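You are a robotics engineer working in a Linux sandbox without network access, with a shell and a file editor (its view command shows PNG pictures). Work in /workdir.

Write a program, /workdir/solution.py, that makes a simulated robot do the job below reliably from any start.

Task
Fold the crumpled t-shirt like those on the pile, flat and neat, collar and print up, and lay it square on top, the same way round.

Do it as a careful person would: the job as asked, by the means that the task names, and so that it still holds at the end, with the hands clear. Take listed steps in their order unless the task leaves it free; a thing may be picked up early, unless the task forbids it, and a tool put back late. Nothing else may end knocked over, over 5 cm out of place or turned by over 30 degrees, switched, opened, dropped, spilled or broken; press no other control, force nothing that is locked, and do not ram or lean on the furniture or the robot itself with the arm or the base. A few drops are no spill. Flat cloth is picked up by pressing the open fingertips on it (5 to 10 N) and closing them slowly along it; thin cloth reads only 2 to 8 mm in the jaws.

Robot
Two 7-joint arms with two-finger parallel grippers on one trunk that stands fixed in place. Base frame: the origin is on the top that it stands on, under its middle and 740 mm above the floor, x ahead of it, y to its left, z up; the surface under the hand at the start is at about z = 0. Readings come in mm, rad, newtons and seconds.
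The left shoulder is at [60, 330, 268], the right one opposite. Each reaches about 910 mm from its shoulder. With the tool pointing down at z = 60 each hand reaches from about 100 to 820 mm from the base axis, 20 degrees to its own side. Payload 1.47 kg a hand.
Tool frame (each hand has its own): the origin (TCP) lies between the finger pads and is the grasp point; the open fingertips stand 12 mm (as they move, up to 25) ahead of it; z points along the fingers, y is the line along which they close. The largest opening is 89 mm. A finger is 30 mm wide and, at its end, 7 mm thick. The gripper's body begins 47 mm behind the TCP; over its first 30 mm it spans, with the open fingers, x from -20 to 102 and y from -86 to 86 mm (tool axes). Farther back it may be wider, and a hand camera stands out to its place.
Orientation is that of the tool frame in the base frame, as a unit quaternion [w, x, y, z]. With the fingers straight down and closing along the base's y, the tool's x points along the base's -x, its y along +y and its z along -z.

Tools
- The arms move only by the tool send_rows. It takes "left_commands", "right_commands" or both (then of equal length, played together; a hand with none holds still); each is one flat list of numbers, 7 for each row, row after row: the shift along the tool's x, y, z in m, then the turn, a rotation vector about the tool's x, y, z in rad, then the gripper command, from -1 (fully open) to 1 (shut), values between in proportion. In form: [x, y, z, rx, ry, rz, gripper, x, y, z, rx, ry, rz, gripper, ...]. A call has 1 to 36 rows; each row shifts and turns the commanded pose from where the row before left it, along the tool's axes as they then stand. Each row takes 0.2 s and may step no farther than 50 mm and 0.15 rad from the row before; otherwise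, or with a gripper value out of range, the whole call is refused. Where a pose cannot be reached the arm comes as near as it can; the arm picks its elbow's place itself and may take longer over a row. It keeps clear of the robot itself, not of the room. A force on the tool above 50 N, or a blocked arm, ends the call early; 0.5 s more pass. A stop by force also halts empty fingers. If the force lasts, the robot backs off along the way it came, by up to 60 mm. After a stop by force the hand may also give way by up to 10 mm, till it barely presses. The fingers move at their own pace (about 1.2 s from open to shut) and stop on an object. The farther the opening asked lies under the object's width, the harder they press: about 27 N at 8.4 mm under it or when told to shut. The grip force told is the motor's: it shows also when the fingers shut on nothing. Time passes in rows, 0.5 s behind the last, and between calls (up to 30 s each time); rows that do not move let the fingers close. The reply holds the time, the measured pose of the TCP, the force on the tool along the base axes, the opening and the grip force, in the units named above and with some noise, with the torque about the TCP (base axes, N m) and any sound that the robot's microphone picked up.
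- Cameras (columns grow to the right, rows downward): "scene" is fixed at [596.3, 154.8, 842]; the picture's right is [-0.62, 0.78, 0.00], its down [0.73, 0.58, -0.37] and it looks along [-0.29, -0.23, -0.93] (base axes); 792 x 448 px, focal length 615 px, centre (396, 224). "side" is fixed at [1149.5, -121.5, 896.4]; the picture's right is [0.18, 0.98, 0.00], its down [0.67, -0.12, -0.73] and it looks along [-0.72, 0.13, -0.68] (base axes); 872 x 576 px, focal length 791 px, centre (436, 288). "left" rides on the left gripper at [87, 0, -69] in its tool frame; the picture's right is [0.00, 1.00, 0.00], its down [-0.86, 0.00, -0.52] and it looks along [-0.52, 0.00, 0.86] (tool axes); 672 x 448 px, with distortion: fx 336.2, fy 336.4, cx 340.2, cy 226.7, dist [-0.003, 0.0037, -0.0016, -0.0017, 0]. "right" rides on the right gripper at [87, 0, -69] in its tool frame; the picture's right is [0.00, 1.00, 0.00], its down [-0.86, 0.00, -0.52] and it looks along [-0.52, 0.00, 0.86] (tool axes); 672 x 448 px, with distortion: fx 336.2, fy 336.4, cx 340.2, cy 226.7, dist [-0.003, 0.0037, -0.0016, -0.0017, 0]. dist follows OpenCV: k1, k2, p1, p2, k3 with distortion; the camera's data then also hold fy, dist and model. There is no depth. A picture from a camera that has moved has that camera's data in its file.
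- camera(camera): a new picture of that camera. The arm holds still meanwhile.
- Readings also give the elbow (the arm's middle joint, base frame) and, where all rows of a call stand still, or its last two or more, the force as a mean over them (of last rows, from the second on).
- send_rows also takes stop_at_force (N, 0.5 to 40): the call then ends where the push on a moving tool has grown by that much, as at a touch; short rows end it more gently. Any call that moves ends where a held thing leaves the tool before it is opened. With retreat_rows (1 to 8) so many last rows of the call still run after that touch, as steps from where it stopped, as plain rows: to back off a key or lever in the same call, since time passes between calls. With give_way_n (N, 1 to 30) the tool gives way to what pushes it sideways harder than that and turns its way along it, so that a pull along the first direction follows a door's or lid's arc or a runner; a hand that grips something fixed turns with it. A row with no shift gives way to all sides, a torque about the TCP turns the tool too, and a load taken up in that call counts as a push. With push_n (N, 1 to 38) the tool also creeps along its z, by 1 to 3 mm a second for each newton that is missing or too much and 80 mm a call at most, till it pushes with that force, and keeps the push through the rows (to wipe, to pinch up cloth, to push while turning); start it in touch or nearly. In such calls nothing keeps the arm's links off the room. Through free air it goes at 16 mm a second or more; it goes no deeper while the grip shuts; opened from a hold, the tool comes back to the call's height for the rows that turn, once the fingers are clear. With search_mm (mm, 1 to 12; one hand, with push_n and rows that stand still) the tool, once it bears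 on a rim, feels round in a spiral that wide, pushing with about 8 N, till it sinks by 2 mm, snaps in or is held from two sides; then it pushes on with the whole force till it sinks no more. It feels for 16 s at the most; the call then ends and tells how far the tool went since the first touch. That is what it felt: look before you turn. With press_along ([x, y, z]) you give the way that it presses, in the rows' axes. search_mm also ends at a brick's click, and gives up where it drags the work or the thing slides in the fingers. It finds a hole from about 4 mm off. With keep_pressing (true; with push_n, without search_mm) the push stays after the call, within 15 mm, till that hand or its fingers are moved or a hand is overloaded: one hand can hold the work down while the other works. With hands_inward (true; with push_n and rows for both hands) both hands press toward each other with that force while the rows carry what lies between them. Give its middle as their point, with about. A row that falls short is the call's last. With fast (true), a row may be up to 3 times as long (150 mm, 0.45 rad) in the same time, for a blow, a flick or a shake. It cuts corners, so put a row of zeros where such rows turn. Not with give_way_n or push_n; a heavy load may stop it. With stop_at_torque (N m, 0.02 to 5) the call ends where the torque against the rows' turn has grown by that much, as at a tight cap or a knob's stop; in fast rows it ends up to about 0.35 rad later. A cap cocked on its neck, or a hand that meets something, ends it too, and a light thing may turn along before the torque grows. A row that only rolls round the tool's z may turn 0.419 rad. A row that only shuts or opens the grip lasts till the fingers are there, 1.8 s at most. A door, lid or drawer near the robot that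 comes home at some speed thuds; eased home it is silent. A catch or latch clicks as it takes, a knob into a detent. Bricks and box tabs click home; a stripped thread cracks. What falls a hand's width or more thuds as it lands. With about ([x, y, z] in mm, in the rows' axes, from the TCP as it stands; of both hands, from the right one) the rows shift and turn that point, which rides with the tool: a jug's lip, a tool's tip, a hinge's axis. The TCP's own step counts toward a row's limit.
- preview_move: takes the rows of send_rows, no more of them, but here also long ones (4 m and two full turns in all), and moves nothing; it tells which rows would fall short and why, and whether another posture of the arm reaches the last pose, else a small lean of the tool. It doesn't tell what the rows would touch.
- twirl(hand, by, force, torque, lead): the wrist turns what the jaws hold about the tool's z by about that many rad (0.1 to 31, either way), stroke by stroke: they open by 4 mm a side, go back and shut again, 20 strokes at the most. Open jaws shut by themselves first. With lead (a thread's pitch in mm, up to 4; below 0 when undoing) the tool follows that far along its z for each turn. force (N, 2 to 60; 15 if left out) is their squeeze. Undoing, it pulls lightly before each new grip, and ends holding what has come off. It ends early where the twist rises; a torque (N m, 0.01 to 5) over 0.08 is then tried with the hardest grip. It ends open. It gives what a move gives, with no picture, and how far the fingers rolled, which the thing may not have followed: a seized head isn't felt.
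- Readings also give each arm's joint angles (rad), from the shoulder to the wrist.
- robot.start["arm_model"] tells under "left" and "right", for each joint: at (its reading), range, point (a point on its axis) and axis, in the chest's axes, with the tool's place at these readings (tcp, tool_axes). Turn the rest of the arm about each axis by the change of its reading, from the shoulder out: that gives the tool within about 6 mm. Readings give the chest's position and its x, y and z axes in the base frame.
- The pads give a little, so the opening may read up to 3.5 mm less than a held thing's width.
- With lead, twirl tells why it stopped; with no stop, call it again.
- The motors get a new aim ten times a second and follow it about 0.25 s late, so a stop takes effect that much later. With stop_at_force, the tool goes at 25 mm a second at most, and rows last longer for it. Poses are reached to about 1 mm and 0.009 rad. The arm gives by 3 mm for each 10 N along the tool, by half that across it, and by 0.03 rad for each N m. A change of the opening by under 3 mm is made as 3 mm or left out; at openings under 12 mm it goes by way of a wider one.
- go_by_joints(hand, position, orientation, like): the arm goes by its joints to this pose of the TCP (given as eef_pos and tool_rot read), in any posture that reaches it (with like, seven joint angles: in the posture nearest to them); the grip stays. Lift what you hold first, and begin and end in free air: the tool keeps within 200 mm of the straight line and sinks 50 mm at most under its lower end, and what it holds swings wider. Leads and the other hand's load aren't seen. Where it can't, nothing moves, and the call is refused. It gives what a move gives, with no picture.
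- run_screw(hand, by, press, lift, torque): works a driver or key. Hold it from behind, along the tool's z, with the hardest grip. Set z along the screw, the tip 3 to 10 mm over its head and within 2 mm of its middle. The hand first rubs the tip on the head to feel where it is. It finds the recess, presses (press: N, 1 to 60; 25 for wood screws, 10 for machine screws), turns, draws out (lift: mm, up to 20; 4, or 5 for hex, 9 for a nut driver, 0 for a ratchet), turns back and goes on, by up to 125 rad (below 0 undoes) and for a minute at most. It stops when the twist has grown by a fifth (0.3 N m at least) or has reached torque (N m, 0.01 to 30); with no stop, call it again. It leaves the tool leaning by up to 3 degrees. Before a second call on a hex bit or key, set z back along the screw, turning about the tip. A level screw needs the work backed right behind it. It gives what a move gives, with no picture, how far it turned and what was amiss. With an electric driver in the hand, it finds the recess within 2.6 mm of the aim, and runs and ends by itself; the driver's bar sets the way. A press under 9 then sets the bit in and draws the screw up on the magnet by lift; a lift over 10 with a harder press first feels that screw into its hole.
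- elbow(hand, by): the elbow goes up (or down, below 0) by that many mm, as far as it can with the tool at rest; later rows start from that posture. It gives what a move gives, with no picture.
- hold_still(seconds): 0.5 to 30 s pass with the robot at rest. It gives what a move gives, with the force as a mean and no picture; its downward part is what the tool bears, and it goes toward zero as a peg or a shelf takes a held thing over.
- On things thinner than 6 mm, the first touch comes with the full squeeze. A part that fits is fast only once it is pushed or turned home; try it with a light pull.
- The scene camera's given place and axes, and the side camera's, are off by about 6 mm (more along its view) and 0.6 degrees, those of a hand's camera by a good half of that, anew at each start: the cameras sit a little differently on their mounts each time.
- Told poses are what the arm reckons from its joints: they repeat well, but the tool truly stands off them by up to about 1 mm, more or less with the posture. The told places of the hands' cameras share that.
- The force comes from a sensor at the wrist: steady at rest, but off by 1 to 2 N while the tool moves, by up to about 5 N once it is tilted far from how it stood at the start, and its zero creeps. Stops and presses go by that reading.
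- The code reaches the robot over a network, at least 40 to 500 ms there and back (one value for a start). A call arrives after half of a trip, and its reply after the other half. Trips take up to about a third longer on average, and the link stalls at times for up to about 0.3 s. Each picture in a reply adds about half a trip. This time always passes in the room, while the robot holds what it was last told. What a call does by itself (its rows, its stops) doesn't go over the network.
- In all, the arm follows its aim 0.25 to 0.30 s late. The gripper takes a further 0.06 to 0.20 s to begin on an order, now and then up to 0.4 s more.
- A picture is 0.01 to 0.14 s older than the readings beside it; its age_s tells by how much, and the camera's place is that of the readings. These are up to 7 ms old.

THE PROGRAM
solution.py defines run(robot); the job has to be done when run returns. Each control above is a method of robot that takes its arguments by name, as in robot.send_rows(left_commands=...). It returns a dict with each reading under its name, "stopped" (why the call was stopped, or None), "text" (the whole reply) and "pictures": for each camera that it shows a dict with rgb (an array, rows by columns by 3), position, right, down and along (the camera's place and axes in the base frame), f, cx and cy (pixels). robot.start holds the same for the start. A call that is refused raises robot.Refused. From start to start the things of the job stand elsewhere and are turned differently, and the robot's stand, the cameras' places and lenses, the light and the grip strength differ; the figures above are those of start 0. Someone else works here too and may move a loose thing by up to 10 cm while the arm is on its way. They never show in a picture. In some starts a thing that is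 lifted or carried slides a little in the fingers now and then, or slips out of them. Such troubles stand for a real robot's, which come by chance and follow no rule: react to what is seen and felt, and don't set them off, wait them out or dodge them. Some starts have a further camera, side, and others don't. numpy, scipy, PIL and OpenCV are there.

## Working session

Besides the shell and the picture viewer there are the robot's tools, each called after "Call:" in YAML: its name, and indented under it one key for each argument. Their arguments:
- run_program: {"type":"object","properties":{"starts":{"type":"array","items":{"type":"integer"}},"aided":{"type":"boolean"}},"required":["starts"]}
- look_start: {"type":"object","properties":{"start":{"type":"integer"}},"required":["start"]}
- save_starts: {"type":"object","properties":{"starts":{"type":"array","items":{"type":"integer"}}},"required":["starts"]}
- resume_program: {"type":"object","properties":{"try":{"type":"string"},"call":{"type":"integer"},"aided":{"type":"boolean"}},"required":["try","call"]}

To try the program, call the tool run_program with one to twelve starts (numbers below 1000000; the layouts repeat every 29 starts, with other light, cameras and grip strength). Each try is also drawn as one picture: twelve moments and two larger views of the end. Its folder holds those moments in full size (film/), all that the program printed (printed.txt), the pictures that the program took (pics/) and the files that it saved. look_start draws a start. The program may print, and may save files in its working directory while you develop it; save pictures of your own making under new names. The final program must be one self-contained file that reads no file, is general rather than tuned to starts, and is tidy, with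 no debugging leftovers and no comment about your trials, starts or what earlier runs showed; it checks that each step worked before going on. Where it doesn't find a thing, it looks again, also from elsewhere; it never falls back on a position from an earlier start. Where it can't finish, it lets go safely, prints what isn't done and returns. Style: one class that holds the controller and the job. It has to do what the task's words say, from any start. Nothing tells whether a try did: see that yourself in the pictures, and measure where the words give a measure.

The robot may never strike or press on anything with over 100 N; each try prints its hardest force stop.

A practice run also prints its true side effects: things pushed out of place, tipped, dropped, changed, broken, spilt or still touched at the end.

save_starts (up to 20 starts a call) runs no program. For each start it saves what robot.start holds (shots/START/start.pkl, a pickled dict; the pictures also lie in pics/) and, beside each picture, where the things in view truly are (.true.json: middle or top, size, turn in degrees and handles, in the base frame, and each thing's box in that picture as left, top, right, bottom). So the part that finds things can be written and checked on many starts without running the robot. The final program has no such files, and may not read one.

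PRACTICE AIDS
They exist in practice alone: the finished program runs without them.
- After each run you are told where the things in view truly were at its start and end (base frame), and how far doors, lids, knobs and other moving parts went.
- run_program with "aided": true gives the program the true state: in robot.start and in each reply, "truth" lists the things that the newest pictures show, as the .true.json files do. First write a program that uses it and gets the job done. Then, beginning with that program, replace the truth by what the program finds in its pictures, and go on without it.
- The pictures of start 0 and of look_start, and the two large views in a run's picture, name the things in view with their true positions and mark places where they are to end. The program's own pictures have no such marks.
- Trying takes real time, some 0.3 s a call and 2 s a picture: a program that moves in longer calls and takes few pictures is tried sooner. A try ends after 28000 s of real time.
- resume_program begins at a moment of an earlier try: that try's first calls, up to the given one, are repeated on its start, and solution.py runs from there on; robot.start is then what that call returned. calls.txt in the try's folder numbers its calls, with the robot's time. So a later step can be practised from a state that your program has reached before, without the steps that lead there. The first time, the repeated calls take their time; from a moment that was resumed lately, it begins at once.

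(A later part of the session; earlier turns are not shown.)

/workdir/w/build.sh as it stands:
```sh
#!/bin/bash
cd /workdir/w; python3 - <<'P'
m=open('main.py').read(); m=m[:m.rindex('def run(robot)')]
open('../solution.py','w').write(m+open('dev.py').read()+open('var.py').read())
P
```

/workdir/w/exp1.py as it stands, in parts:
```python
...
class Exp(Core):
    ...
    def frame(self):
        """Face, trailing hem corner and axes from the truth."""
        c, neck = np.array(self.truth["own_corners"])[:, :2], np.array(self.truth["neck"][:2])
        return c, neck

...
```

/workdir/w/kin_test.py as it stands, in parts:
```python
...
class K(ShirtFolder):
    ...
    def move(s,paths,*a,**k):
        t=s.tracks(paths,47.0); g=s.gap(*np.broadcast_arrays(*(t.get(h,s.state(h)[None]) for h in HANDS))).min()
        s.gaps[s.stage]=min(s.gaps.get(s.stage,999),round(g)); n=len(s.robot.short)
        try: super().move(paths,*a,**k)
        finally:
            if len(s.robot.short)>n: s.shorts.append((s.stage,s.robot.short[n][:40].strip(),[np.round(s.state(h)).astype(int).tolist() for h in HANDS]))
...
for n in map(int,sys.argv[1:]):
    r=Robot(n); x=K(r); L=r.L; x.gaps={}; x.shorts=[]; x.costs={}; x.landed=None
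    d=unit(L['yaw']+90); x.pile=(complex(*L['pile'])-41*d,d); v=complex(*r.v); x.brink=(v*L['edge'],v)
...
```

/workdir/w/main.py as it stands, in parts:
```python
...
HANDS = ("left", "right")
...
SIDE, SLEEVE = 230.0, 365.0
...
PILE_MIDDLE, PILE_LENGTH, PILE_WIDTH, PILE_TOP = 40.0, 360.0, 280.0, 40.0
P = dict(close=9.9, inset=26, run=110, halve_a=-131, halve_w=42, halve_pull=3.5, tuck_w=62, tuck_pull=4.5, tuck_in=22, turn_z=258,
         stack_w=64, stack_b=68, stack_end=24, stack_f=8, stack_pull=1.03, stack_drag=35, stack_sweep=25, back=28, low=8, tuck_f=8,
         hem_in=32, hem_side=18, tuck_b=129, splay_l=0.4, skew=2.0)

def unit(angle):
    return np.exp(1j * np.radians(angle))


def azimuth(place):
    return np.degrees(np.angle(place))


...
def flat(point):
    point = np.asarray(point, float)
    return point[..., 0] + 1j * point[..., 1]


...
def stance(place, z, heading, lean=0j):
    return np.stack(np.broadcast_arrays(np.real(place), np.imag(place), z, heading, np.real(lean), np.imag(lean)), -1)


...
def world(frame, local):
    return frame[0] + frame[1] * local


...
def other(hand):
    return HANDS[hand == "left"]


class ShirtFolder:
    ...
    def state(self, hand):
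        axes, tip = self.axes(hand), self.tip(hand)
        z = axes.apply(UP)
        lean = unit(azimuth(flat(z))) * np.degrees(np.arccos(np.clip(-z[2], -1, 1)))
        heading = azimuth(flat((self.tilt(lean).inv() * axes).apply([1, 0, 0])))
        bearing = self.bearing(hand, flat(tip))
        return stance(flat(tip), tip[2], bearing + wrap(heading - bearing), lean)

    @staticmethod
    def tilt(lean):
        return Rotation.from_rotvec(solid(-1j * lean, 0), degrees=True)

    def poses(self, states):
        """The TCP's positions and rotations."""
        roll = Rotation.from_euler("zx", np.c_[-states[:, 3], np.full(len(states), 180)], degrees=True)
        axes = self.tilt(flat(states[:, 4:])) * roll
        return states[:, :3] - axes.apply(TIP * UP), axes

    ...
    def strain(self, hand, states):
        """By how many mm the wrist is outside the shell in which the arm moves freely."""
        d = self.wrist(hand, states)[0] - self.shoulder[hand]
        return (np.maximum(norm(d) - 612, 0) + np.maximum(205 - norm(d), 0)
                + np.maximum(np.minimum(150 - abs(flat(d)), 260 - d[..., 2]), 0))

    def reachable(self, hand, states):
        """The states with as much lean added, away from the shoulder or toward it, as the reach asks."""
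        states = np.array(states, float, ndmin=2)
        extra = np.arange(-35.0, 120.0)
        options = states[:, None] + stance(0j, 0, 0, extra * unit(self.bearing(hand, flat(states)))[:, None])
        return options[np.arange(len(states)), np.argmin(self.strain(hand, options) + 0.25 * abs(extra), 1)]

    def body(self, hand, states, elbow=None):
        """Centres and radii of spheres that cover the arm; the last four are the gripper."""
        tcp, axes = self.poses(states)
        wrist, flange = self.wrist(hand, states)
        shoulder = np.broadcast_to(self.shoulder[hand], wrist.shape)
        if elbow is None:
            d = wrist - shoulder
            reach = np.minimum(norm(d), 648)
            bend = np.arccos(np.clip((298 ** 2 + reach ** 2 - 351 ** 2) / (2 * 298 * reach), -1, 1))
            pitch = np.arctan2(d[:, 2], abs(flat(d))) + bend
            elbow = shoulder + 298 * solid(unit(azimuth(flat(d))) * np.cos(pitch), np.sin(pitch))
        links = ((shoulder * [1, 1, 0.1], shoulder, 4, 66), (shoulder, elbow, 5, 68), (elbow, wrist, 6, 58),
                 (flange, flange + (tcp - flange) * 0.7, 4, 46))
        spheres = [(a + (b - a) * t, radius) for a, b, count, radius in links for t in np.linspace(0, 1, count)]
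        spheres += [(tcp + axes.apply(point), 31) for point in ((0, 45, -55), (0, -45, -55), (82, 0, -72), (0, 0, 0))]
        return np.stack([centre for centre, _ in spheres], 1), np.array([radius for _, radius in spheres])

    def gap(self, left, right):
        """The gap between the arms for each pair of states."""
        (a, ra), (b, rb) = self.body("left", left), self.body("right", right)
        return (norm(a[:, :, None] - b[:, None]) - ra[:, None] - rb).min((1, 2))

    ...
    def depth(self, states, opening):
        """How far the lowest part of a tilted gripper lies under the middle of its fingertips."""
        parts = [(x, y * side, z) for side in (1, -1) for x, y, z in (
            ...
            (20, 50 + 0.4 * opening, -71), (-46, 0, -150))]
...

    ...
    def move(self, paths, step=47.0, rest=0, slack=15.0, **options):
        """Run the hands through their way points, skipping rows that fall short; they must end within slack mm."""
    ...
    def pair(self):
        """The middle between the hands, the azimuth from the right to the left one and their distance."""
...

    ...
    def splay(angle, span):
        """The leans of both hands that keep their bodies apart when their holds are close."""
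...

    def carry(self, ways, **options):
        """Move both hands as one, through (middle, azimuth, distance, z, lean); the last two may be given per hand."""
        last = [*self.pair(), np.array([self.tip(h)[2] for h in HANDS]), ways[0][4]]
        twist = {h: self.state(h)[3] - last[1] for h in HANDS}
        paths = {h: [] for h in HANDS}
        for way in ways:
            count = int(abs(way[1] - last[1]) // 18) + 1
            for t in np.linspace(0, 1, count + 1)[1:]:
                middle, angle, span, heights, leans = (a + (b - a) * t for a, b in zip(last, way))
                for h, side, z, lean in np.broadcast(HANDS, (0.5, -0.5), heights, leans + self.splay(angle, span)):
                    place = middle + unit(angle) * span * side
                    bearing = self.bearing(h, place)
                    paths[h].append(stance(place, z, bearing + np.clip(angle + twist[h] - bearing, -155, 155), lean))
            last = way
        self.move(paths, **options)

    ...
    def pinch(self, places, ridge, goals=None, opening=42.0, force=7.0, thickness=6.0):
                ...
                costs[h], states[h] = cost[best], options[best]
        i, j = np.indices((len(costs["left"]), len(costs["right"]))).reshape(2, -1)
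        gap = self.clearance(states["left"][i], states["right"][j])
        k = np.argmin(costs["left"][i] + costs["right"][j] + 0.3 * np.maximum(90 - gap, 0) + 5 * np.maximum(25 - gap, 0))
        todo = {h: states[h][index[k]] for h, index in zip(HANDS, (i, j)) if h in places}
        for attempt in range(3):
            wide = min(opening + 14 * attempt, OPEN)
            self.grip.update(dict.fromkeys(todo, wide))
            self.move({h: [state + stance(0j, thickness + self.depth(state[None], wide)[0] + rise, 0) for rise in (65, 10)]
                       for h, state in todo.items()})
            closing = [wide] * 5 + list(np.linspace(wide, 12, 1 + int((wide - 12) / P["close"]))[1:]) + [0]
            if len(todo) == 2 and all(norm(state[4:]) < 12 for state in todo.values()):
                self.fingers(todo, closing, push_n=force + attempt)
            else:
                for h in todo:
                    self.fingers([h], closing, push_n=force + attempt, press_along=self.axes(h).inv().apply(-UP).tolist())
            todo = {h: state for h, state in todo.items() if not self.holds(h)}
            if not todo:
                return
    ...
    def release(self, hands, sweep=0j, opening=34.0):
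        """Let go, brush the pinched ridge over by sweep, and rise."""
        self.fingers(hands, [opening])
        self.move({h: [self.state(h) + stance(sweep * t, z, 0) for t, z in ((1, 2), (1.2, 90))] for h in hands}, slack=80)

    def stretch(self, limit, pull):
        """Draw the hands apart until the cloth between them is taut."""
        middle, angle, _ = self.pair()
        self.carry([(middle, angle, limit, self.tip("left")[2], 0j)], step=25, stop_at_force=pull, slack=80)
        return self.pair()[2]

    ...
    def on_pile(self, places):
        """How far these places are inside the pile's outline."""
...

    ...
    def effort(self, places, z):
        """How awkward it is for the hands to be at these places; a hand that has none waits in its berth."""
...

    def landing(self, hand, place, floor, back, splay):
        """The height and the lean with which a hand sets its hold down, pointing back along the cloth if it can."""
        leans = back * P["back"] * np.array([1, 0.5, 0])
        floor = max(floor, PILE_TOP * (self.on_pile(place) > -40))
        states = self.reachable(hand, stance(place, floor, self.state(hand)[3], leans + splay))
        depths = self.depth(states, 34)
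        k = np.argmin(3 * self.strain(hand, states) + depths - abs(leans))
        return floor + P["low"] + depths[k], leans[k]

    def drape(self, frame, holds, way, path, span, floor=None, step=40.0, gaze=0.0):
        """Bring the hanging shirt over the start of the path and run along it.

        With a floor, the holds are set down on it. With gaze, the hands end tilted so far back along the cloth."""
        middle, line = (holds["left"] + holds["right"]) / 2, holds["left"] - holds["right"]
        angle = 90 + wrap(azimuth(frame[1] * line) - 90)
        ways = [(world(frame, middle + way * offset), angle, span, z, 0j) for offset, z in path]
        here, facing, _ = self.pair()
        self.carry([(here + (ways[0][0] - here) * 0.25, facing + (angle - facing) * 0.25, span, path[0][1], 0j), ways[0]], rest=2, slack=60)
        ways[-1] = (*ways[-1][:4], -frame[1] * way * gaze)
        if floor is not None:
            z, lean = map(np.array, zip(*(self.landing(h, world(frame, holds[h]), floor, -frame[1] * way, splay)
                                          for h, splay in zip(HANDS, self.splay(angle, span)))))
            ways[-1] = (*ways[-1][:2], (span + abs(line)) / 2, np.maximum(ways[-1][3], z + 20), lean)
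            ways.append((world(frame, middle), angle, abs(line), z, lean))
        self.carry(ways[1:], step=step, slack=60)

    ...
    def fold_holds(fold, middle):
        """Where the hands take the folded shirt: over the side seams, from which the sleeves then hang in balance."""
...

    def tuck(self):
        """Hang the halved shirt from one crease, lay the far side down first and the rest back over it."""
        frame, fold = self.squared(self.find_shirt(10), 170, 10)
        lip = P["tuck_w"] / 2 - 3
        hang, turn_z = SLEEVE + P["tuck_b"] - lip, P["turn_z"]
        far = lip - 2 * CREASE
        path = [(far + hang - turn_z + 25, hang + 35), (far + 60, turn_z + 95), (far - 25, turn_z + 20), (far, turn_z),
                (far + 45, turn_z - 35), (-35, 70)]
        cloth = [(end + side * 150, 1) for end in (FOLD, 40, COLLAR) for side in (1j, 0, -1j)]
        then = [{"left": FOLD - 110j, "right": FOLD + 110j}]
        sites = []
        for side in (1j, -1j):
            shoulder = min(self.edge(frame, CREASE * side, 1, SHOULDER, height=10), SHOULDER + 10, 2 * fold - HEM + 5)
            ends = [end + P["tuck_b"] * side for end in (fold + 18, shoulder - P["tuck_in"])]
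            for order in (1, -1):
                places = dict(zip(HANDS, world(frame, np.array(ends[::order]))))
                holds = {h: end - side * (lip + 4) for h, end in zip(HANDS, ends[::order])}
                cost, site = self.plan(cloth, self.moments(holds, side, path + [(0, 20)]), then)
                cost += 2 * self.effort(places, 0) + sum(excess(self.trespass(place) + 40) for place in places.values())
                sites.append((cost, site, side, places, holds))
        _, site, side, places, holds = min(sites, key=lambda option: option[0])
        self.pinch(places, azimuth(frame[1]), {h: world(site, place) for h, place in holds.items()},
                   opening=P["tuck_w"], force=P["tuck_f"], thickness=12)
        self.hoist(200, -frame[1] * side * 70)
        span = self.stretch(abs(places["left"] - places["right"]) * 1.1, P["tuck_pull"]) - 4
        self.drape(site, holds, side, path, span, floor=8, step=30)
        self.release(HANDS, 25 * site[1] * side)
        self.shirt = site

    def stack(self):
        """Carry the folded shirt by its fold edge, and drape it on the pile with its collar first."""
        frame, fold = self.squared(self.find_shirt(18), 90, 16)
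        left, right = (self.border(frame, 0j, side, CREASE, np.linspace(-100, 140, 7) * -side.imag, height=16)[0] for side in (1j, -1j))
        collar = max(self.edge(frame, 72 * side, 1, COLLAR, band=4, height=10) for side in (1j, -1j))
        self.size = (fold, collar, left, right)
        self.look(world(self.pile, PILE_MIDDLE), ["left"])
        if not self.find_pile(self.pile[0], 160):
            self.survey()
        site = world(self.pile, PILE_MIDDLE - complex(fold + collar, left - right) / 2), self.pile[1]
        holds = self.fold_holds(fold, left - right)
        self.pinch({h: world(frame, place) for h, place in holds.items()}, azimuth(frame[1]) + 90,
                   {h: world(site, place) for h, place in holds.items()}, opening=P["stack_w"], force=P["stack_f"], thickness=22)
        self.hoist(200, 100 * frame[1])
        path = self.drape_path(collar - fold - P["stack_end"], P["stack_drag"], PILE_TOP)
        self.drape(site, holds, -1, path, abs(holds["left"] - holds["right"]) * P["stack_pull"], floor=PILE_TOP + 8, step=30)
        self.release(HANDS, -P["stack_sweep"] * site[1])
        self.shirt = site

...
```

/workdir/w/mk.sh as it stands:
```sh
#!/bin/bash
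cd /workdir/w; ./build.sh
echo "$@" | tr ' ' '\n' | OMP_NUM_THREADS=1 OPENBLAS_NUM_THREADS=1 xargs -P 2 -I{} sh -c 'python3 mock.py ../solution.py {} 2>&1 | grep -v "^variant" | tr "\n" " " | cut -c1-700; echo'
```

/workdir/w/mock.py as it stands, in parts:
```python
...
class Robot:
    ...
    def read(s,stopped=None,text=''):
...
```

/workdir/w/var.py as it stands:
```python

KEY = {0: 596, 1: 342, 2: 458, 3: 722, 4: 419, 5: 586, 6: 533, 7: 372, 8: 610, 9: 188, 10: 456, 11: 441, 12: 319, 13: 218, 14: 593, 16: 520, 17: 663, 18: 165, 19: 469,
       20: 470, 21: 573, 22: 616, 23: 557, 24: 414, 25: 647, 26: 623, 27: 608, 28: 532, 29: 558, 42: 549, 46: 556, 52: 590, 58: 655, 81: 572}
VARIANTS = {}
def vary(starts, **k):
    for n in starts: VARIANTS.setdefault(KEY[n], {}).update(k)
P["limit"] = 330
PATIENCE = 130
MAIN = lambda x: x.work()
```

```bash
cd /workdir/w; python3 - <<'P'
s=open('main.py').read()
def rep(a,b,n=1):
    global s
    assert s.count(a)==n,(a,s.count(a))
    s=s.replace(a,b)
def between(a,b,new):
    global s
    i=s.index(a); j=s.index(b,i); s=s[:i]+new+s[j:]
between('    @staticmethod\n    def splay','    def carry(','''    def splay(self, angle, span):
        """The leans of both hands that keep their bodies and cameras apart when their holds are close."""
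        inward = np.array([-1, 1])
        facing = inward * unit(np.array([self.state(h)[3] for h in HANDS]) - self.pair()[1]).real
        return inward * unit(angle) * np.clip((210 - span) / 3, 0, 28) * (0.65 + 0.35 * facing)

''')
rep(', splay_l=0.4','')
rep('''                cost += 2 * self.effort(places, 0) +''','''                cost += 0.1 * abs(azimuth(site[1] / self.pile[1]))
                cost += 2 * self.effort(places, 0) +''')
open('main.py','w').write(s)
s=open('kin_test.py').read()
s=s.replace("g=s.gap(*np.broadcast_arrays(*(t.get(h,s.state(h)[None]) for h in HANDS))).min()","B=np.broadcast_arrays(*(t.get(h,s.state(h)[None]) for h in HANDS)); G=s.gap(*B); g=G.min()\n        if g<15: print(n_,'  LOW',s.stage,sys._getframe(1).f_code.co_name,sys._getframe(2).f_code.co_name,round(g),G.argmin(),'/',len(G),[np.round(b[G.argmin()]).astype(int).tolist() for b in B])").replace("    r=Robot(n);","    n_=n; r=Robot(n);")
open('kin_test.py','w').write(s)
P
time (seq 0 28 | OMP_NUM_THREADS=1 OPENBLAS_NUM_THREADS=1 xargs -P 2 -n 5 python3 kin_test.py 2>&1 | sort -s -n | sed 's/, /,/g' | cut -c1-200)
```

```text
0 gaps [231,235,52,57] cost [8,0,0] ([[20,-8,-3],[-140,0,0]],20) [[645,493,64,92,-14,-5],[649,357,79,-46,34,50]]  [('stack','right hand out of reach row 1 0.05 [0.74',[[675,494,146,92,-6,-2],[678,357,
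1   LOW stack carry drape -15 22 / 23 [[414,631,404,16,-6,-4],[299,550,404,35,35,73]]
1 gaps [95,162,41,-15] cost [237,47,21] ([[140,0,0],[140,-23,19]],140) None FAILED stack the arms would meet []
2 gaps [257,249,120,21] cost [11,1,0] ([[28,-13,-7],[28,9,5]],29) [[882,312,72,55,34,8],[802,195,74,55,44,42]]  [('stack','right hand out of reach row 1 0.03 [ 0.4',[[907,295,162,55,44,8],[827,179,164
3   LOW stack carry drape 6 12 / 13 [[831,246,69,-12,24,15],[711,183,76,18,17,43]]
3   LOW stack release release 6 0 / 4 [[842,224,71,-12,28,15],[723,160,78,18,17,43]]
3 gaps [252,247,84,6] cost [12,1,0] ([[122,0,0],[142,-24,18]],142) [[831,246,69,-12,24,15],[711,183,76,18,17,43]]  [('stack','right hand out of reach row 24 0.12 [ 1.',[[657,578,404,-3,18,7],[516,469,
4   LOW stack carry hoist 2 3 / 6 [[256,108,140,-22,13,-4],[382,57,140,158,-31,12]]
4   LOW stack carry drape -16 2 / 25 [[259,126,268,-31,14,-5],[376,56,268,149,-21,12]]
4   LOW stack carry drape -4 8 / 14 [[691,372,158,-127,-6,-5],[600,267,158,49,8,35]]
4 gaps [261,246,43,-16] cost [29,3,1] ([[-22,-2,1],[158,-48,19]],158) [[760,310,58,-127,4,-1],[671,207,75,49,9,49]]  []
5 gaps [266,241,43,29] cost [27,4,2] ([[24,-7,-3],[164,-10,3]],24) [[756,178,60,42,9,9],[655,87,70,182,-7,31]]  []
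6   LOW stack carry drape 3 12 / 13 [[777,252,63,25,10,13],[672,166,74,39,4,39]]
6   LOW stack release release 4 0 / 5 [[785,242,64,25,12,13],[680,156,75,39,5,40]]
6 gaps [188,217,25,3] cost [53,5,1] ([[134,0,0],[134,-21,22]],134) [[777,251,63,25,10,13],[672,166,74,39,4,39]]  []
7 gaps [138,197,20,16] cost [105,16,7] ([[132,0,0],[132,-20,22]],132) [[730,304,63,36,-1,13],[636,206,74,46,1,41]]  []
8 gaps [270,241,43,17] cost [20,2,1] ([[26,0,0],[186,0,0]],26) [[774,186,63,31,13,13],[658,116,69,191,-3,32]]  []
9 gaps [267,249,86,29] cost [12,0,0] ([[122,4,-7],[142,-16,12]],142) [[906,333,73,37,42,9],[801,195,80,58,44,42]]  [('stack','right hand out of reach row 14 0.03 [ 0.',[[906,333,73,37,42,9],[801,195,8
10 gaps [189,220,104,40] cost [73,11,5] ([[124,0,0],[-36,0,0]],144) [[745,303,59,30,1,5],[679,184,82,-88,7,44]]  []
11   LOW tuck release release 3 3 / 4 [[392,304,117,-140,17,-21],[176,122,117,40,18,-21]]
11 gaps [206,205,3,28] cost [19,2,1] ([[130,0,0],[130,-19,23]],130) [[827,405,79,43,19,17],[728,290,86,43,43,44]]  [('stack','right hand out of reach row 19 0.02 [ 1.',[[550,639,404,49,8,3],[456,500,4
12   LOW tuck carry drape 12 18 / 19 [[383,313,27,-136,11,-20],[180,117,27,44,19,-20]]
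12   LOW tuck release release -17 3 / 4 [[361,334,117,-136,11,-20],[159,138,117,44,19,-20]]
12   LOW stack look find_shirt 11 0 / 17 [[359,332,136,-128,12,-19],[166,125,137,44,20,-18]]
12 gaps [174,177,-17,11] cost [54,5,4] ([[134,0,0],[134,-21,22]],134) [[726,468,63,56,-2,14],[654,353,71,58,37,48]]  []
13   LOW stack carry drape -4 18 / 19 [[217,598,404,76,-2,-7],[183,462,404,76,9,46]]
13 gaps [231,246,93,-4] cost [8,0,0] ([[24,-14,-6],[24,9,4]],24) [[579,506,69,76,-29,0],[546,374,71,76,20,44]]  []
14 gaps [267,249,97,24] cost [13,0,0] ([[32,-7,-4],[32,17,11]],32) [[821,250,64,42,20,11],[720,159,76,42,16,50]]  []
15   LOW stack carry drape 11 13 / 14 [[825,290,63,40,20,14],[721,203,72,40,26,40]]
15   LOW stack release release 6 4 / 5 [[843,267,153,40,27,14],[740,180,162,40,26,40]]
15 gaps [246,244,16,6] cost [17,1,0] ([[124,0,0],[124,-17,25]],124) [[824,290,63,40,20,14],[721,203,72,40,26,40]]  []
16   LOW stack carry drape 12 13 / 14 [[884,293,71,44,36,12],[786,198,70,44,46,38]]
16   LOW stack release release 8 1 / 5 [[901,275,73,44,43,12],[803,180,73,44,47,38]]
16 gaps [240,231,23,8] cost [13,1,0] ([[128,0,0],[128,-18,24]],128) [[884,293,71,44,36,12],[786,198,71,44,46,38]]  []
17   LOW tuck release release 6 2 / 3 [[161,-109,117,-30,14,24],[404,-251,117,150,14,24]]
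17 gaps [213,209,6,41] cost [8,1,1] ([[60,0,0],[-120,0,0]],60) [[640,411,65,94,-18,-8],[650,275,82,-86,20,41]]  []
18   LOW stack pinch stack -34 12 / 19 [[335,87,169,-28,7,-6],[373,26,178,128,-32,19]]
18 gaps [270,222,42,-34] cost [20,4,3] ([[-20,0,0],[160,0,0]],160) None FAILED stack the arms would meet []
19   LOW stack carry hoist 5 4 / 5 [[264,27,200,-38,19,-15],[371,-57,200,142,-19,15]]
19   LOW stack carry drape -2 2 / 18 [[271,95,302,-50,13,-16],[359,-11,302,130,-15,18]]
19   LOW stack carry drape -10 12 / 13 [[610,222,68,-126,-25,0],[513,125,73,45,-2,37]]
19   LOW stack release release -14 3 / 4 [[631,200,158,-126,-17,-2],[534,104,163,45,-2,37]]
19 gaps [254,214,47,-14] cost [126,58,18] ([[-38,8,-6],[142,-41,32]],142) [[609,222,68,-126,-25,0],[513,125,73,45,-2,37]]  []
20   LOW stack carry hoist 5 4 / 5 [[244,42,200,-42,18,-17],[345,-49,200,138,-18,17]]
20   LOW stack carry drape -11 2 / 19 [[247,92,282,-51,11,-13],[334,-15,282,129,-15,19]]
20   LOW stack carry drape -3 12 / 13 [[576,222,71,-124,-32,-1],[485,121,73,48,-4,37]]
20   LOW stack release release -9 3 / 4 [[598,202,161,-124,-24,-3],[507,100,163,48,-4,37]]
20 gaps [248,176,43,-11] cost [323,113,54] ([[-42,7,-7],[138,-39,35]],138) [[576,222,71,-124,-32,-1],[484,120,73,48,-4,37]]  []
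21   LOW tuck release release -9 3 / 4 [[158,-128,117,-40,18,21],[374,-310,117,140,13,21]]
21 gaps [258,207,-9,22] cost [27,4,2] ([[50,0,0],[-130,0,0]],50) [[772,162,62,54,11,1],[692,52,66,-94,-2,33]]  []
22   LOW tuck release release 7 3 / 4 [[380,285,117,-142,13,-21],[158,111,117,38,17,-22]]
22 gaps [209,225,7,35] cost [40,3,1] ([[128,0,0],[128,-18,24]],128) [[814,336,63,49,16,12],[731,229,71,52,42,42]]  []
23 gaps [231,238,47,44] cost [7,0,0] ([[58,0,0],[-122,0,0]],58) [[644,452,64,77,-18,1],[613,319,76,-79,26,36]]  []
24   LOW tuck release release 3 3 / 4 [[164,-117,117,-38,17,22],[386,-291,118,142,15,22]]
24 gaps [258,234,3,37] cost [22,2,1] ([[52,0,0],[-108,0,0]],52) [[782,159,62,45,15,5],[686,63,66,-94,-3,33]]  []
25   LOW tuck release release -6 3 / 4 [[176,-133,117,-42,19,21],[385,-322,118,138,17,21]]
25 gaps [219,208,-6,25] cost [8,1,1] ([[48,0,0],[-132,0,0]],48) [[655,366,64,81,-17,-2],[634,232,75,-83,4,42]]  []
26   LOW tuck release release 12 2 / 3 [[194,-122,117,-40,18,21],[410,-304,117,140,18,21]]
26 gaps [219,217,12,30] cost [7,1,1] ([[50,0,0],[-130,0,0]],50) [[562,403,69,82,-29,-3],[543,268,66,-75,-8,35]]  []
27 gaps [231,243,101,40] cost [12,1,0] ([[136,0,0],[-24,-7,3]],156) [[883,378,81,26,34,8],[784,230,114,-95,48,41]]  [('stack','right hand out of reach row 13 0.04 [0.6',[[883,378,81,26,34,8],[784,230,
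28   LOW stack carry drape 8 12 / 13 [[791,241,61,40,14,12],[687,154,74,40,6,41]]
28   LOW stack release release 9 0 / 5 [[798,231,62,40,16,12],[695,144,76,40,7,42]]
28 gaps [267,249,73,8] cost [14,1,0] ([[40,0,0],[40,23,19]],40) [[790,241,61,40,14,12],[687,153,75,40,6,41]]  []
real	0m29.965s
user	0m55.249s
sys	0m3.649s
```

```bash
cd /workdir/w; python3 - <<'P'
s=open('main.py').read()
def rep(a,b,n=1):
    global s
    assert s.count(a)==n,(a,s.count(a))
    s=s.replace(a,b)
def between(a,b,new):
    global s
    i=s.index(a); j=s.index(b,i); s=s[:i]+new+s[j:]
rep('(tcp - flange) * 0.7, 4, 46','(tcp - flange) * 0.62, 4, 46')
rep('(82, 0, -72)','(76, 0, -70)')
rep('''    def splay(self, angle, span):''','''    @staticmethod
    def apart(places, distance):
        """The shifts that bring the hands from these places to at least this distance from each other."""
        middle = np.mean(list(places.values()))
        return {h: unit(azimuth(place - middle)) * max(distance / 2 - abs(place - middle), 0) * (len(places) - 1)
                for h, place in places.items()}

    def splay(self, angle, span):''')
rep('''            self.move({h: [state + stance(0j, thickness + self.depth(state[None], wide)[0] + rise, 0) for rise in (65, 10)]
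                       for h, state in todo.items()})
''','''            shifts = self.apart({h: places[h] for h in todo}, 250)
            self.move({h: [state + stance(shift, thickness + self.depth(state[None], wide)[0] + rise, 0)
                           for shift, rise in ((shifts[h], 65), (0j, 10))] for h, state in todo.items()})
''')
between('        self.move({h: [self.state(h) + stance(sweep * t','\n    def stretch','''        ends = {h: self.state(h) + stance(sweep, 2, 0) for h in hands}
        shifts = self.apart({h: flat(end) for h, end in ends.items()}, 230)
        self.move({h: [end, end + stance(0.1 * sweep, 30, 0), end * [1, 1, 1, 1, 0.6, 0.6] + stance(shifts[h], 90, 0)]
                   for h, end in ends.items()}, slack=80)
''')
between('    @staticmethod\n    def fold_holds','    def tuck(','')
rep('''        holds = self.fold_holds(fold, left - right)
''','''        seams = max(P["stack_b"], left + right - SIDE + 18)
        holds = {h: complex(fold + P["stack_end"], left - right + side * seams) for h, side in zip(HANDS, (-1, 1))}
''')
rep('cost += 0.1 * abs(azimuth(site[1] / self.pile[1]))','cost += 0.2 * abs(azimuth(site[1] / self.pile[1]))')
open('main.py','w').write(s)
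P
time (seq 0 28 | OMP_NUM_THREADS=1 OPENBLAS_NUM_THREADS=1 xargs -P 2 -n 5 python3 kin_test.py 2>&1 | sort -s -n | sed 's/, /,/g' | cut -c1-170)
```

```text
0 gaps [231,242,63,60] cost [8,0,0] ([[20,-8,-3],[-140,0,0]],20) [[645,493,64,92,-14,-5],[649,357,79,-45,34,50]]  [('stack','right hand out of reach row 1 0.05 [0.74',[[6
1   LOW stack carry drape -15 22 / 23 [[414,631,404,16,-6,-4],[299,550,404,35,35,73]]
1 gaps [95,169,52,-15] cost [237,47,21] ([[140,0,0],[140,-23,19]],140) None FAILED stack the arms would meet []
2 gaps [257,251,126,31] cost [11,1,0] ([[28,-13,-7],[28,9,5]],28) [[882,312,72,56,34,8],[802,195,74,56,44,42]]  [('stack','right hand out of reach row 1 0.03 [ 0.4',[[928
3   LOW stack carry drape 9 12 / 13 [[831,246,69,-13,24,15],[711,183,76,17,17,43]]
3   LOW stack release release 8 0 / 6 [[842,224,71,-13,28,15],[723,160,78,17,17,43]]
3 gaps [252,252,86,8] cost [12,1,0] ([[122,8,-13],[142,-8,6]],142) [[831,246,69,-13,24,15],[711,183,76,17,17,43]]  [('stack','right hand out of reach row 24 0.12 [ 1.',[[
4 gaps [261,253,36,42] cost [29,3,1] ([[120,0,0],[-20,0,0]],140) [[760,309,62,25,4,11],[671,207,70,-88,14,32]]  []
5 gaps [269,246,54,29] cost [27,4,2] ([[24,-7,-3],[164,-10,3]],24) [[756,178,60,42,9,9],[655,87,70,182,-7,31]]  []
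6   LOW stack carry drape 10 12 / 13 [[777,252,63,25,10,13],[672,166,74,39,4,39]]
6   LOW stack release release 10 0 / 6 [[785,242,64,25,12,13],[680,156,75,39,5,40]]
6 gaps [188,216,37,10] cost [53,5,1] ([[134,10,-11],[134,-7,7]],134) [[777,251,63,25,10,13],[672,166,74,39,4,39]]  []
7 gaps [138,205,28,24] cost [105,16,7] ([[132,5,-6],[132,-13,15]],132) [[730,304,63,36,-1,13],[636,206,74,46,1,41]]  []
8 gaps [272,246,54,22] cost [20,2,1] ([[26,-7,-4],[186,0,0]],26) [[774,186,63,31,13,13],[658,116,69,191,-3,32]]  []
9 gaps [267,253,46,30] cost [12,0,0] ([[122,8,-13],[142,-8,6]],142) [[906,333,73,37,42,9],[802,195,81,58,44,42]]  [('stack','right hand out of reach row 14 0.03 [ 0.',[[9
10 gaps [189,219,109,40] cost [73,11,5] ([[124,0,0],[-36,0,0]],144) [[745,303,59,30,1,5],[679,184,82,-88,7,44]]  []
11   LOW tuck release release 6 0 / 4 [[395,300,29,-140,14,-21],[179,118,29,40,18,-21]]
11 gaps [206,213,6,31] cost [19,2,1] ([[130,10,-11],[130,-6,8]],130) [[827,405,79,43,19,17],[728,290,85,43,43,44]]  [('stack','right hand out of reach row 19 0.02 [ 1.',[
12   LOW tuck carry drape 12 18 / 19 [[383,313,27,-136,11,-20],[180,117,27,44,19,-20]]
12   LOW tuck release release -9 0 / 4 [[365,331,29,-136,8,-20],[162,134,29,44,19,-20]]
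12 gaps [174,184,-9,29] cost [54,5,4] ([[134,10,-11],[134,-7,7]],134) [[726,468,63,56,-2,14],[654,353,71,58,37,48]]  []
13   LOW stack carry drape -5 18 / 19 [[217,598,404,76,-2,-7],[183,462,404,76,9,46]]
13 gaps [231,249,98,-5] cost [8,0,0] ([[24,-14,-6],[24,9,4]],24) [[579,506,69,76,-29,0],[546,374,71,76,20,44]]  []
14 gaps [267,253,103,30] cost [13,0,0] ([[32,-13,-8],[32,8,5]],32) [[821,250,64,42,20,11],[720,159,76,42,16,50]]  []
15   LOW stack carry drape 12 13 / 14 [[825,290,63,40,20,14],[721,203,72,40,26,40]]
15   LOW stack release release 7 2 / 7 [[842,269,95,40,25,14],[738,182,104,40,26,40]]
15 gaps [246,251,17,7] cost [17,1,0] ([[124,8,-12],[124,-6,8]],124) [[824,290,63,40,20,14],[721,203,72,40,26,40]]  []
16   LOW stack release release 13 1 / 7 [[901,275,73,44,43,12],[803,180,73,44,47,38]]
16 gaps [240,239,25,13] cost [13,1,0] ([[128,9,-12],[128,-6,8]],128) [[884,293,71,44,36,12],[786,198,70,44,46,38]]  []
17   LOW tuck release release 7 0 / 4 [[163,-105,29,-30,14,24],[406,-247,29,150,14,24]]
17 gaps [213,217,7,44] cost [8,1,1] ([[60,0,0],[-120,0,0]],60) [[640,411,65,94,-18,-8],[650,275,82,-86,20,41]]  []
18   LOW stack pinch stack -27 9 / 20 [[345,59,230,-32,11,-11],[379,-34,237,107,-20,18]]
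18 gaps [272,230,53,-27] cost [20,4,3] ([[-20,0,0],[160,0,0]],160) None FAILED stack the arms would meet []
19   LOW stack carry hoist 14 4 / 5 [[264,27,200,-38,19,-15],[371,-57,200,142,-19,15]]
19   LOW stack carry drape 0 17 / 18 [[347,487,404,-126,-16,-16],[248,388,404,45,20,31]]
19   LOW stack carry drape -1 12 / 13 [[610,222,68,-126,-25,0],[513,125,73,45,-2,37]]
19   LOW stack release release -4 1 / 4 [[629,202,100,-126,-20,-1],[533,106,105,45,-2,37]]
19 gaps [256,220,59,-4] cost [126,58,18] ([[-38,0,0],[142,-41,32]],142) [[610,222,68,-126,-25,0],[513,125,73,45,-2,37]]  []
20   LOW stack carry hoist 14 4 / 5 [[244,42,200,-42,18,-16],[345,-49,200,138,-18,16]]
20   LOW stack carry drape -8 18 / 19 [[299,474,404,-124,-16,-17],[205,369,404,48,18,27]]
20   LOW stack carry drape 6 12 / 13 [[576,222,71,-124,-32,-1],[485,121,73,48,-4,37]]
20   LOW stack release release 2 1 / 5 [[596,204,103,-124,-27,-2],[505,102,105,48,-4,37]]
20 gaps [248,182,54,-8] cost [323,113,54] ([[-42,0,0],[138,-39,35]],138) [[576,222,71,-124,-32,-1],[484,120,73,48,-4,37]]  []
21   LOW tuck release release -4 0 / 4 [[161,-124,29,-40,18,21],[377,-306,29,140,10,21]]
21 gaps [258,215,-4,44] cost [27,4,2] ([[50,0,0],[-130,0,0]],50) [[772,162,62,54,11,1],[692,52,66,-94,-2,33]]  []
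22   LOW tuck release release 10 0 / 4 [[383,281,29,-142,10,-21],[161,107,29,38,17,-22]]
22 gaps [209,225,10,31] cost [40,3,1] ([[128,9,-12],[128,-6,8]],128) [[814,336,63,49,16,12],[731,229,71,52,42,42]]  []
23 gaps [231,246,48,44] cost [7,0,0] ([[58,0,0],[-122,0,0]],58) [[644,452,64,77,-18,1],[613,319,76,-79,26,36]]  []
24   LOW tuck release release 6 0 / 4 [[167,-113,29,-38,17,22],[389,-287,30,142,12,21]]
24 gaps [258,242,6,44] cost [22,2,1] ([[52,0,0],[-108,0,0]],52) [[782,159,62,45,15,5],[686,63,66,-94,-3,33]]  []
25   LOW tuck release release -3 0 / 4 [[180,-129,29,-42,19,21],[389,-318,30,138,14,20]]
25 gaps [219,216,-3,44] cost [8,1,1] ([[48,0,0],[-132,0,0]],48) [[655,366,64,81,-17,-2],[634,232,75,-83,4,42]]  []
26   LOW tuck release release 13 0 / 4 [[197,-118,29,-40,18,21],[413,-300,29,140,18,21]]
26 gaps [219,225,13,31] cost [7,1,1] ([[50,0,0],[-130,0,0]],50) [[562,403,69,82,-29,-3],[544,268,66,-75,-8,35]]  []
27 gaps [231,248,106,18] cost [12,1,0] ([[-24,9,-4],[-24,-14,6]],156) [[883,378,84,-116,35,-6],[784,230,114,-95,48,41]]  [('stack','right hand out of reach row 13 0.04 [0
28   LOW stack carry drape 13 12 / 13 [[791,241,61,40,14,12],[687,154,74,40,6,41]]
28   LOW stack release release 13 0 / 6 [[798,231,62,40,16,12],[695,144,76,40,7,42]]
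28 gaps [267,253,35,13] cost [14,1,0] ([[40,-11,-10],[40,8,6]],40) [[790,241,61,40,14,12],[687,153,75,40,6,41]]  []
real	0m30.556s
user	0m54.567s
sys	0m4.581s
```

```bash
cd /workdir/w; python3 - <<'P'
s=open('main.py').read()
def rep(a,b,n=1):
    global s
    assert s.count(a)==n,(a,s.count(a))
    s=s.replace(a,b)
def between(a,b,new):
    global s
    i=s.index(a); j=s.index(b,i); s=s[:i]+new+s[j:]
between('    def landing(','    def drape(','''    def landing(self, places, floor, back, splay):
        """The heights and the lean with which the hands set their holds down, pointing back along the cloth if they can."""
        leans = back * P["back"] * np.array([1, 0.7, 0.35, 0])
        cost, states, heights = -2 * abs(leans), [], []
        for h, place, aside in zip(HANDS, places, splay):
            z = max(floor, PILE_TOP * (self.on_pile(place) > -40))
            states.append(self.reachable(h, stance(place, z, self.state(h)[3], leans + aside)))
            heights.append(z + P["low"] + self.depth(states[-1], 34))
            cost += 3 * self.strain(h, states[-1]) + heights[-1]
        k = np.argmin(cost + 2 * np.maximum(40 - self.gap(*states), 0))
        return np.array(heights)[:, k], leans[k]

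''')
between('            z, lean = map(np.array','            ways[-1] = (*ways[-1][:2], (span','''            z, lean = self.landing([world(frame, holds[h]) for h in HANDS], floor, -frame[1] * way, self.splay(angle, span))
''')
open('main.py','w').write(s)
P
(seq 0 28 | OMP_NUM_THREADS=1 OPENBLAS_NUM_THREADS=1 xargs -P 2 -n 5 python3 kin_test.py 2>&1 | sort -s -n | sed 's/, /,/g' | cut -c1-150)
cat >> var.py <<'P'
vary([4, 6, 14, 23], stack_b=84)
vary([3, 17, 6], stack_drag=15)
vary([5, 21], stack_drag=55)
P
./mk.sh 0 10 12 21
```

```text
0 gaps [231,242,63,60] cost [8,0,0] ([[20,-8,-3],[-140,0,0]],20) [[645,493,57,92,0,-7],[649,357,79,-45,34,50]]  [('stack','right hand out of reach row
1   LOW stack carry drape -15 22 / 23 [[414,631,404,16,-6,-4],[299,550,404,35,35,73]]
1 gaps [95,169,52,-15] cost [237,47,21] ([[140,0,0],[140,-23,19]],140) None FAILED stack the arms would meet []
2 gaps [257,251,126,31] cost [11,1,0] ([[28,-13,-7],[28,9,5]],28) [[882,312,72,56,33,-7],[802,195,74,56,44,42]]  [('stack','right hand out of reach ro
3 gaps [252,252,86,29] cost [12,1,0] ([[122,8,-13],[142,-8,6]],142) [[831,247,64,-13,19,-7],[711,182,66,17,30,18]]  [('stack','right hand out of reach
4 gaps [261,253,36,42] cost [29,3,1] ([[120,0,0],[-20,0,0]],140) [[760,310,59,25,4,6],[671,207,70,-88,12,38]]  []
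5 gaps [269,246,54,29] cost [27,4,2] ([[24,-7,-3],[164,-10,3]],24) [[756,178,60,42,9,9],[655,87,70,182,-7,31]]  []
6   LOW stack carry drape 10 12 / 13 [[777,252,63,25,10,13],[672,166,74,39,4,39]]
6   LOW stack release release 10 0 / 6 [[785,242,64,25,12,13],[680,156,75,39,5,40]]
6 gaps [188,216,37,10] cost [53,5,1] ([[134,10,-11],[134,-7,7]],134) [[777,251,63,25,10,13],[672,166,74,39,4,39]]  []
7 gaps [138,206,28,24] cost [105,16,7] ([[132,5,-6],[132,-13,15]],132) [[730,304,63,36,-1,13],[636,206,74,46,1,41]]  []
8 gaps [272,246,54,30] cost [20,2,1] ([[26,-7,-4],[186,0,0]],26) [[774,186,60,31,12,7],[658,116,67,191,1,24]]  []
9 gaps [267,253,46,30] cost [12,0,0] ([[122,8,-13],[142,-8,6]],142) [[906,334,75,37,42,-6],[802,195,80,58,44,42]]  [('stack','right hand out of reach 
10 gaps [189,219,109,40] cost [73,11,5] ([[124,0,0],[-36,0,0]],144) [[745,303,59,30,1,5],[679,184,82,-88,7,44]]  []
11 gaps [206,213,41,31] cost [19,2,1] ([[130,10,-11],[130,-6,8]],130) [[827,405,80,43,19,4],[728,289,86,43,36,51]]  [('stack','right hand out of reach
12 gaps [174,184,23,29] cost [54,5,4] ([[134,10,-11],[134,-7,7]],134) [[726,468,57,56,-1,1],[654,353,70,58,29,54]]  [('stack','right hand out of reach
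13   LOW stack carry drape -5 18 / 19 [[217,598,404,76,-2,-7],[183,462,404,76,9,46]]
13 gaps [231,249,98,-5] cost [8,0,0] ([[24,-14,-6],[24,9,4]],24) [[579,506,62,76,-11,-5],[547,374,71,76,16,54]]  []
14 gaps [267,253,103,30] cost [13,0,0] ([[32,-13,-8],[32,8,5]],32) [[821,250,64,42,20,11],[720,159,76,42,16,50]]  []
15 gaps [246,251,17,31] cost [17,1,0] ([[124,8,-12],[124,-6,8]],124) [[824,290,63,40,19,8],[721,203,75,40,26,47]]  []
16 gaps [240,239,25,31] cost [13,1,0] ([[128,9,-12],[128,-6,8]],128) [[883,293,72,44,34,0],[786,198,70,44,40,45]]  []
17 gaps [213,217,43,44] cost [8,1,1] ([[60,0,0],[-120,0,0]],60) [[640,411,66,94,-18,-9],[650,275,91,-86,18,45]]  []
18   LOW stack pinch stack -27 9 / 20 [[345,59,230,-32,11,-11],[379,-34,237,107,-20,18]]
18 gaps [272,233,53,-27] cost [20,4,3] ([[-20,0,0],[160,0,0]],160) None FAILED stack the arms would meet []
19   LOW stack carry hoist 14 4 / 5 [[264,27,200,-38,19,-15],[371,-57,200,142,-19,15]]
19   LOW stack carry drape 0 17 / 18 [[347,487,404,-126,-16,-16],[248,388,404,45,20,31]]
19   LOW stack carry drape 8 12 / 13 [[610,222,68,-126,-26,-4],[513,125,70,45,4,31]]
19   LOW stack release release 2 1 / 4 [[629,202,100,-126,-20,-6],[533,106,102,45,4,31]]
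19 gaps [256,220,59,0] cost [126,58,18] ([[-38,0,0],[142,-41,32]],142) [[609,222,68,-126,-26,-4],[513,125,70,45,4,31]]  []
20   LOW stack carry hoist 14 4 / 5 [[244,42,200,-42,18,-17],[345,-49,200,138,-18,17]]
20   LOW stack carry drape -8 18 / 19 [[299,474,404,-124,-16,-17],[205,369,404,48,18,27]]
20   LOW stack carry drape 6 12 / 13 [[576,222,71,-124,-32,-1],[485,121,73,48,-4,37]]
20   LOW stack release release 2 1 / 5 [[596,203,103,-124,-27,-2],[505,102,105,48,-4,37]]
20 gaps [248,182,54,-8] cost [323,113,54] ([[-42,0,0],[138,-39,35]],138) [[576,222,71,-124,-32,-1],[484,120,73,48,-4,37]]  []
21 gaps [258,221,30,44] cost [27,4,2] ([[50,0,0],[-130,0,0]],50) [[772,162,62,54,11,1],[692,52,66,-94,-2,33]]  []
22 gaps [209,225,44,31] cost [40,3,1] ([[128,9,-12],[128,-6,8]],128) [[814,336,63,49,16,0],[731,229,70,52,36,49]]  []
23 gaps [231,246,48,44] cost [7,0,0] ([[58,0,0],[-122,0,0]],58) [[643,452,62,77,-11,-5],[613,319,86,-79,21,44]]  []
24 gaps [258,244,40,44] cost [22,2,1] ([[52,0,0],[-108,0,0]],52) [[782,159,62,45,15,5],[686,63,66,-94,-3,33]]  []
25 gaps [219,216,32,44] cost [8,1,1] ([[48,0,0],[-132,0,0]],48) [[655,366,64,81,-17,-2],[634,232,75,-83,4,42]]  []
26   LOW tuck release release 13 0 / 4 [[197,-118,29,-40,18,21],[413,-300,29,140,18,21]]
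26 gaps [219,225,13,31] cost [7,1,1] ([[50,0,0],[-130,0,0]],50) [[562,403,69,82,-29,-3],[544,268,66,-75,-8,35]]  []
27 gaps [231,248,106,28] cost [12,1,0] ([[-24,9,-4],[-24,-14,6]],156) [[884,378,85,-116,39,-19],[785,229,114,-95,48,41]]  [('stack','right hand out of
28   LOW stack carry drape 13 12 / 13 [[791,241,61,40,14,12],[687,154,74,40,6,41]]
28   LOW stack release release 13 0 / 6 [[798,231,62,40,16,12],[695,144,76,40,7,42]]
28 gaps [267,253,35,13] cost [14,1,0] ([[40,-11,-10],[40,8,6]],40) [[790,241,61,40,14,12],[687,153,75,40,6,41]]  []
Starting over: the hem doesn't lie flat Starting over: the hands don't hold the hem clock 221.4 stage recover None == 10 t=221 u -422..-26 v -316..-52 short [] 

Starting over: the hem doesn't lie flat Starting over: the hem doesn't lie flat Starting over: the print is not in sight clock 312.4 stage recover None == 0 t=313 u -666..-277 v -314..-2 short [] 

Starting over: the arms would meet Starting over: a hand fell short of its goal While getting clear: a hand fell short of its goal While getting clear: a hand fell short of its goal While getting clear: a hand fell short of its goal clock 260.8 stage recover [-156.0, 189.0, 102.5, 133.0] == 12 t=261 u -151..153 v -226..151 short ['right hand out of reach row 20 0.07 [ 1.31  1.32 -0.31  0.28  0.13  0.16  0.7 ]\n', 'right hand out of reach row 0 0.07 [ 1.29  1.31 -0.23  0.28  0.01  0.16  0.75]\n', 'right hand out of reach row 17 0.02 [ 0.74  1.54  0.54  0.48  0.01  0.14 -0.17]\n'] 

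clock 220.2 stage inspect [-138.9, 205.0, 86.2, 133.6] == 21 t=221 u -112..148 v -199..173 short [] 
```

```bash
cd /workdir/w; grep -B9 -m1 "FAILED" mock/12/log.txt | cut -c1-200; grep -B4 "FAILED the hem" mock/0/log.txt mock/10/log.txt | grep -v truth | cut -c1-200; sed -i 's/P\["limit"\] = 330/P["limit"] = 300/; s/PATIENCE = 130/PATIENCE = 110/' var.py; ./build.sh
```

```text
[119] t=247 w=19     ! right hand out of reach row 0 0.08 [ 0.82  1.58  0.17 -0.05  0.09  0.69  0.03]
[120] t=248 w=19      send  |l [704, 530, 224, 43, 17, 8] w=89.0 F=[-0.0, -0.0, 0.0] q=[-0.3, 0.4, 0.0, 1.5, -0.1, 0.9, 0.5] |r [640, 331, 235, 42, 26, 42] w=89.0 F=[0.0, 0.0, -0.0] q=[0.8, 1.5, 0.1, 
[120] t=248 w=19     ! right hand out of reach row 0 0.10 [ 0.83  1.5   0.12 -0.05  0.07  0.85  0.02]
[121] t=248 w=19      send  |l [669, 540, 258, 39, 20, 11] w=89.0 F=[-0.0, -0.0, 0.0] q=[-0.3, 0.3, -0.0, 1.7, -0.1, 0.8, 0.4] |r [626, 323, 266, 46, 25, 38] w=89.0 F=[0.0, 0.0, -0.0] q=[0.8, 1.4, 0.1
[121] t=248 w=19     ! right hand out of reach row 0 0.11 [ 0.83  1.43  0.09 -0.05  0.05  0.98  0.  ]
[122] t=249 w=19      send  |l [633, 549, 291, 35, 23, 14] w=89.0 F=[-0.0, -0.0, 0.0] q=[-0.3, 0.1, -0.0, 1.9, -0.1, 0.7, 0.4] |r [609, 314, 298, 50, 24, 35] w=89.0 F=[0.0, 0.0, -0.0] q=[0.8, 1.4, 0.1
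[122] t=249 w=19     ! right hand out of reach row 0 0.10 [ 0.85  1.35  0.06 -0.05  0.03  1.1  -0.03]
[123] t=250 w=19      send  |l [598, 559, 325, 32, 26, 16] w=89.0 F=[-0.0, -0.0, 0.0] q=[-0.4, -0.1, -0.0, 2.0, -0.1, 0.7, 0.3] |r [589, 301, 331, 53, 24, 32] w=89.0 F=[0.0, 0.0, -0.0] q=[0.9, 1.3, 0.
[123] t=250 w=19     ! right hand out of reach row 0 0.09 [ 0.86  1.28  0.04 -0.05  0.01  1.22 -0.07]
[123] t=250 w=19 FAILED a hand fell short of its goal
mock/0/log.txt-[23] t=46 w=4      send  |l [149, 17, 212, -74, 0, 0] w=60.0 F=[0.0, -0.0, 0.0] q=[1.3, -0.5, 0.0, 2.5, 0.0, 1.2, -0.0] |r [256, -230, 212, 27, -2, -1] w=60.0 F=[-0.0, 0.0, -0.0] q=[0.4
mock/0/log.txt-[24] t=48 w=4      send  |l [277, 131, 435, -42, 23, -21] w=89.0 F=[0.0, -0.0, -0.0] q=[0.9, -1.0, -0.1, 2.3, -0.1, 1.3, 0.1] |r [308, -250, 435, 18, 24, 8] w=89.0 F=[-0.0, 0.0, 0.0] q=
mock/0/log.txt-[26] t=48 w=5    HEM_CORNERS [(-29, 80), (-144, -301)]
mock/0/log.txt-[26] t=48 w=5    BORDER [77.6, '6.0deg', 16.3]
mock/0/log.txt:[26] t=48 w=5 FAILED the hem doesn't lie flat
--
mock/0/log.txt-[62] t=118 w=10      send  |l [151, 12, 212, -74, 0, 0] w=60.0 F=[0.0, -0.0, 0.0] q=[1.3, -0.5, 0.0, 2.5, 0.0, 1.2, -0.0] |r [270, -271, 212, 16, -2, -1] w=60.0 F=[-0.0, 0.0, -0.0] q=[0
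mock/0/log.txt-[63] t=120 w=10      send  |l [283, 129, 435, -42, 23, -21] w=89.0 F=[0.0, -0.0, -0.0] q=[0.9, -1.0, -0.1, 2.3, -0.1, 1.3, 0.1] |r [308, -253, 435, 17, 25, 8] w=89.0 F=[-0.0, 0.0, 0.0] 
mock/0/log.txt-[65] t=120 w=10    HEM_CORNERS [(60, 103), (-6, -236)]
mock/0/log.txt-[65] t=120 w=10    BORDER [98.0, '1.4deg', 27.0]
mock/0/log.txt:[65] t=120 w=10 FAILED the hem doesn't lie flat
--
mock/10/log.txt-[34] t=74 w=6      send  |l [298, 391, 212, 14, 0, 0] w=60.0 F=[-0.0, -0.0, -0.0] q=[-0.4, -0.8, 0.1, 2.7, 0.1, 1.3, -0.1] |r [145, -30, 212, 74, 0, 0] w=60.0 F=[0.0, 0.0, 0.0] q=[1.2,
mock/10/log.txt-[35] t=76 w=6      send  |l [317, 292, 435, -8, 20, -3] w=89.0 F=[-0.0, -0.0, -0.0] q=[-0.0, -1.0, 0.1, 2.2, 0.1, 1.5, -0.1] |r [252, -86, 435, 52, 19, 24] w=89.0 F=[0.0, 0.0, 0.0] q=[
mock/10/log.txt-[37] t=76 w=7    HEM_CORNERS [(-62, 287), (78, -261)]
mock/10/log.txt-[37] t=76 w=7    BORDER [129.9, '2.2deg', 31.0]
mock/10/log.txt:[37] t=76 w=7 FAILED the hem doesn't lie flat
```

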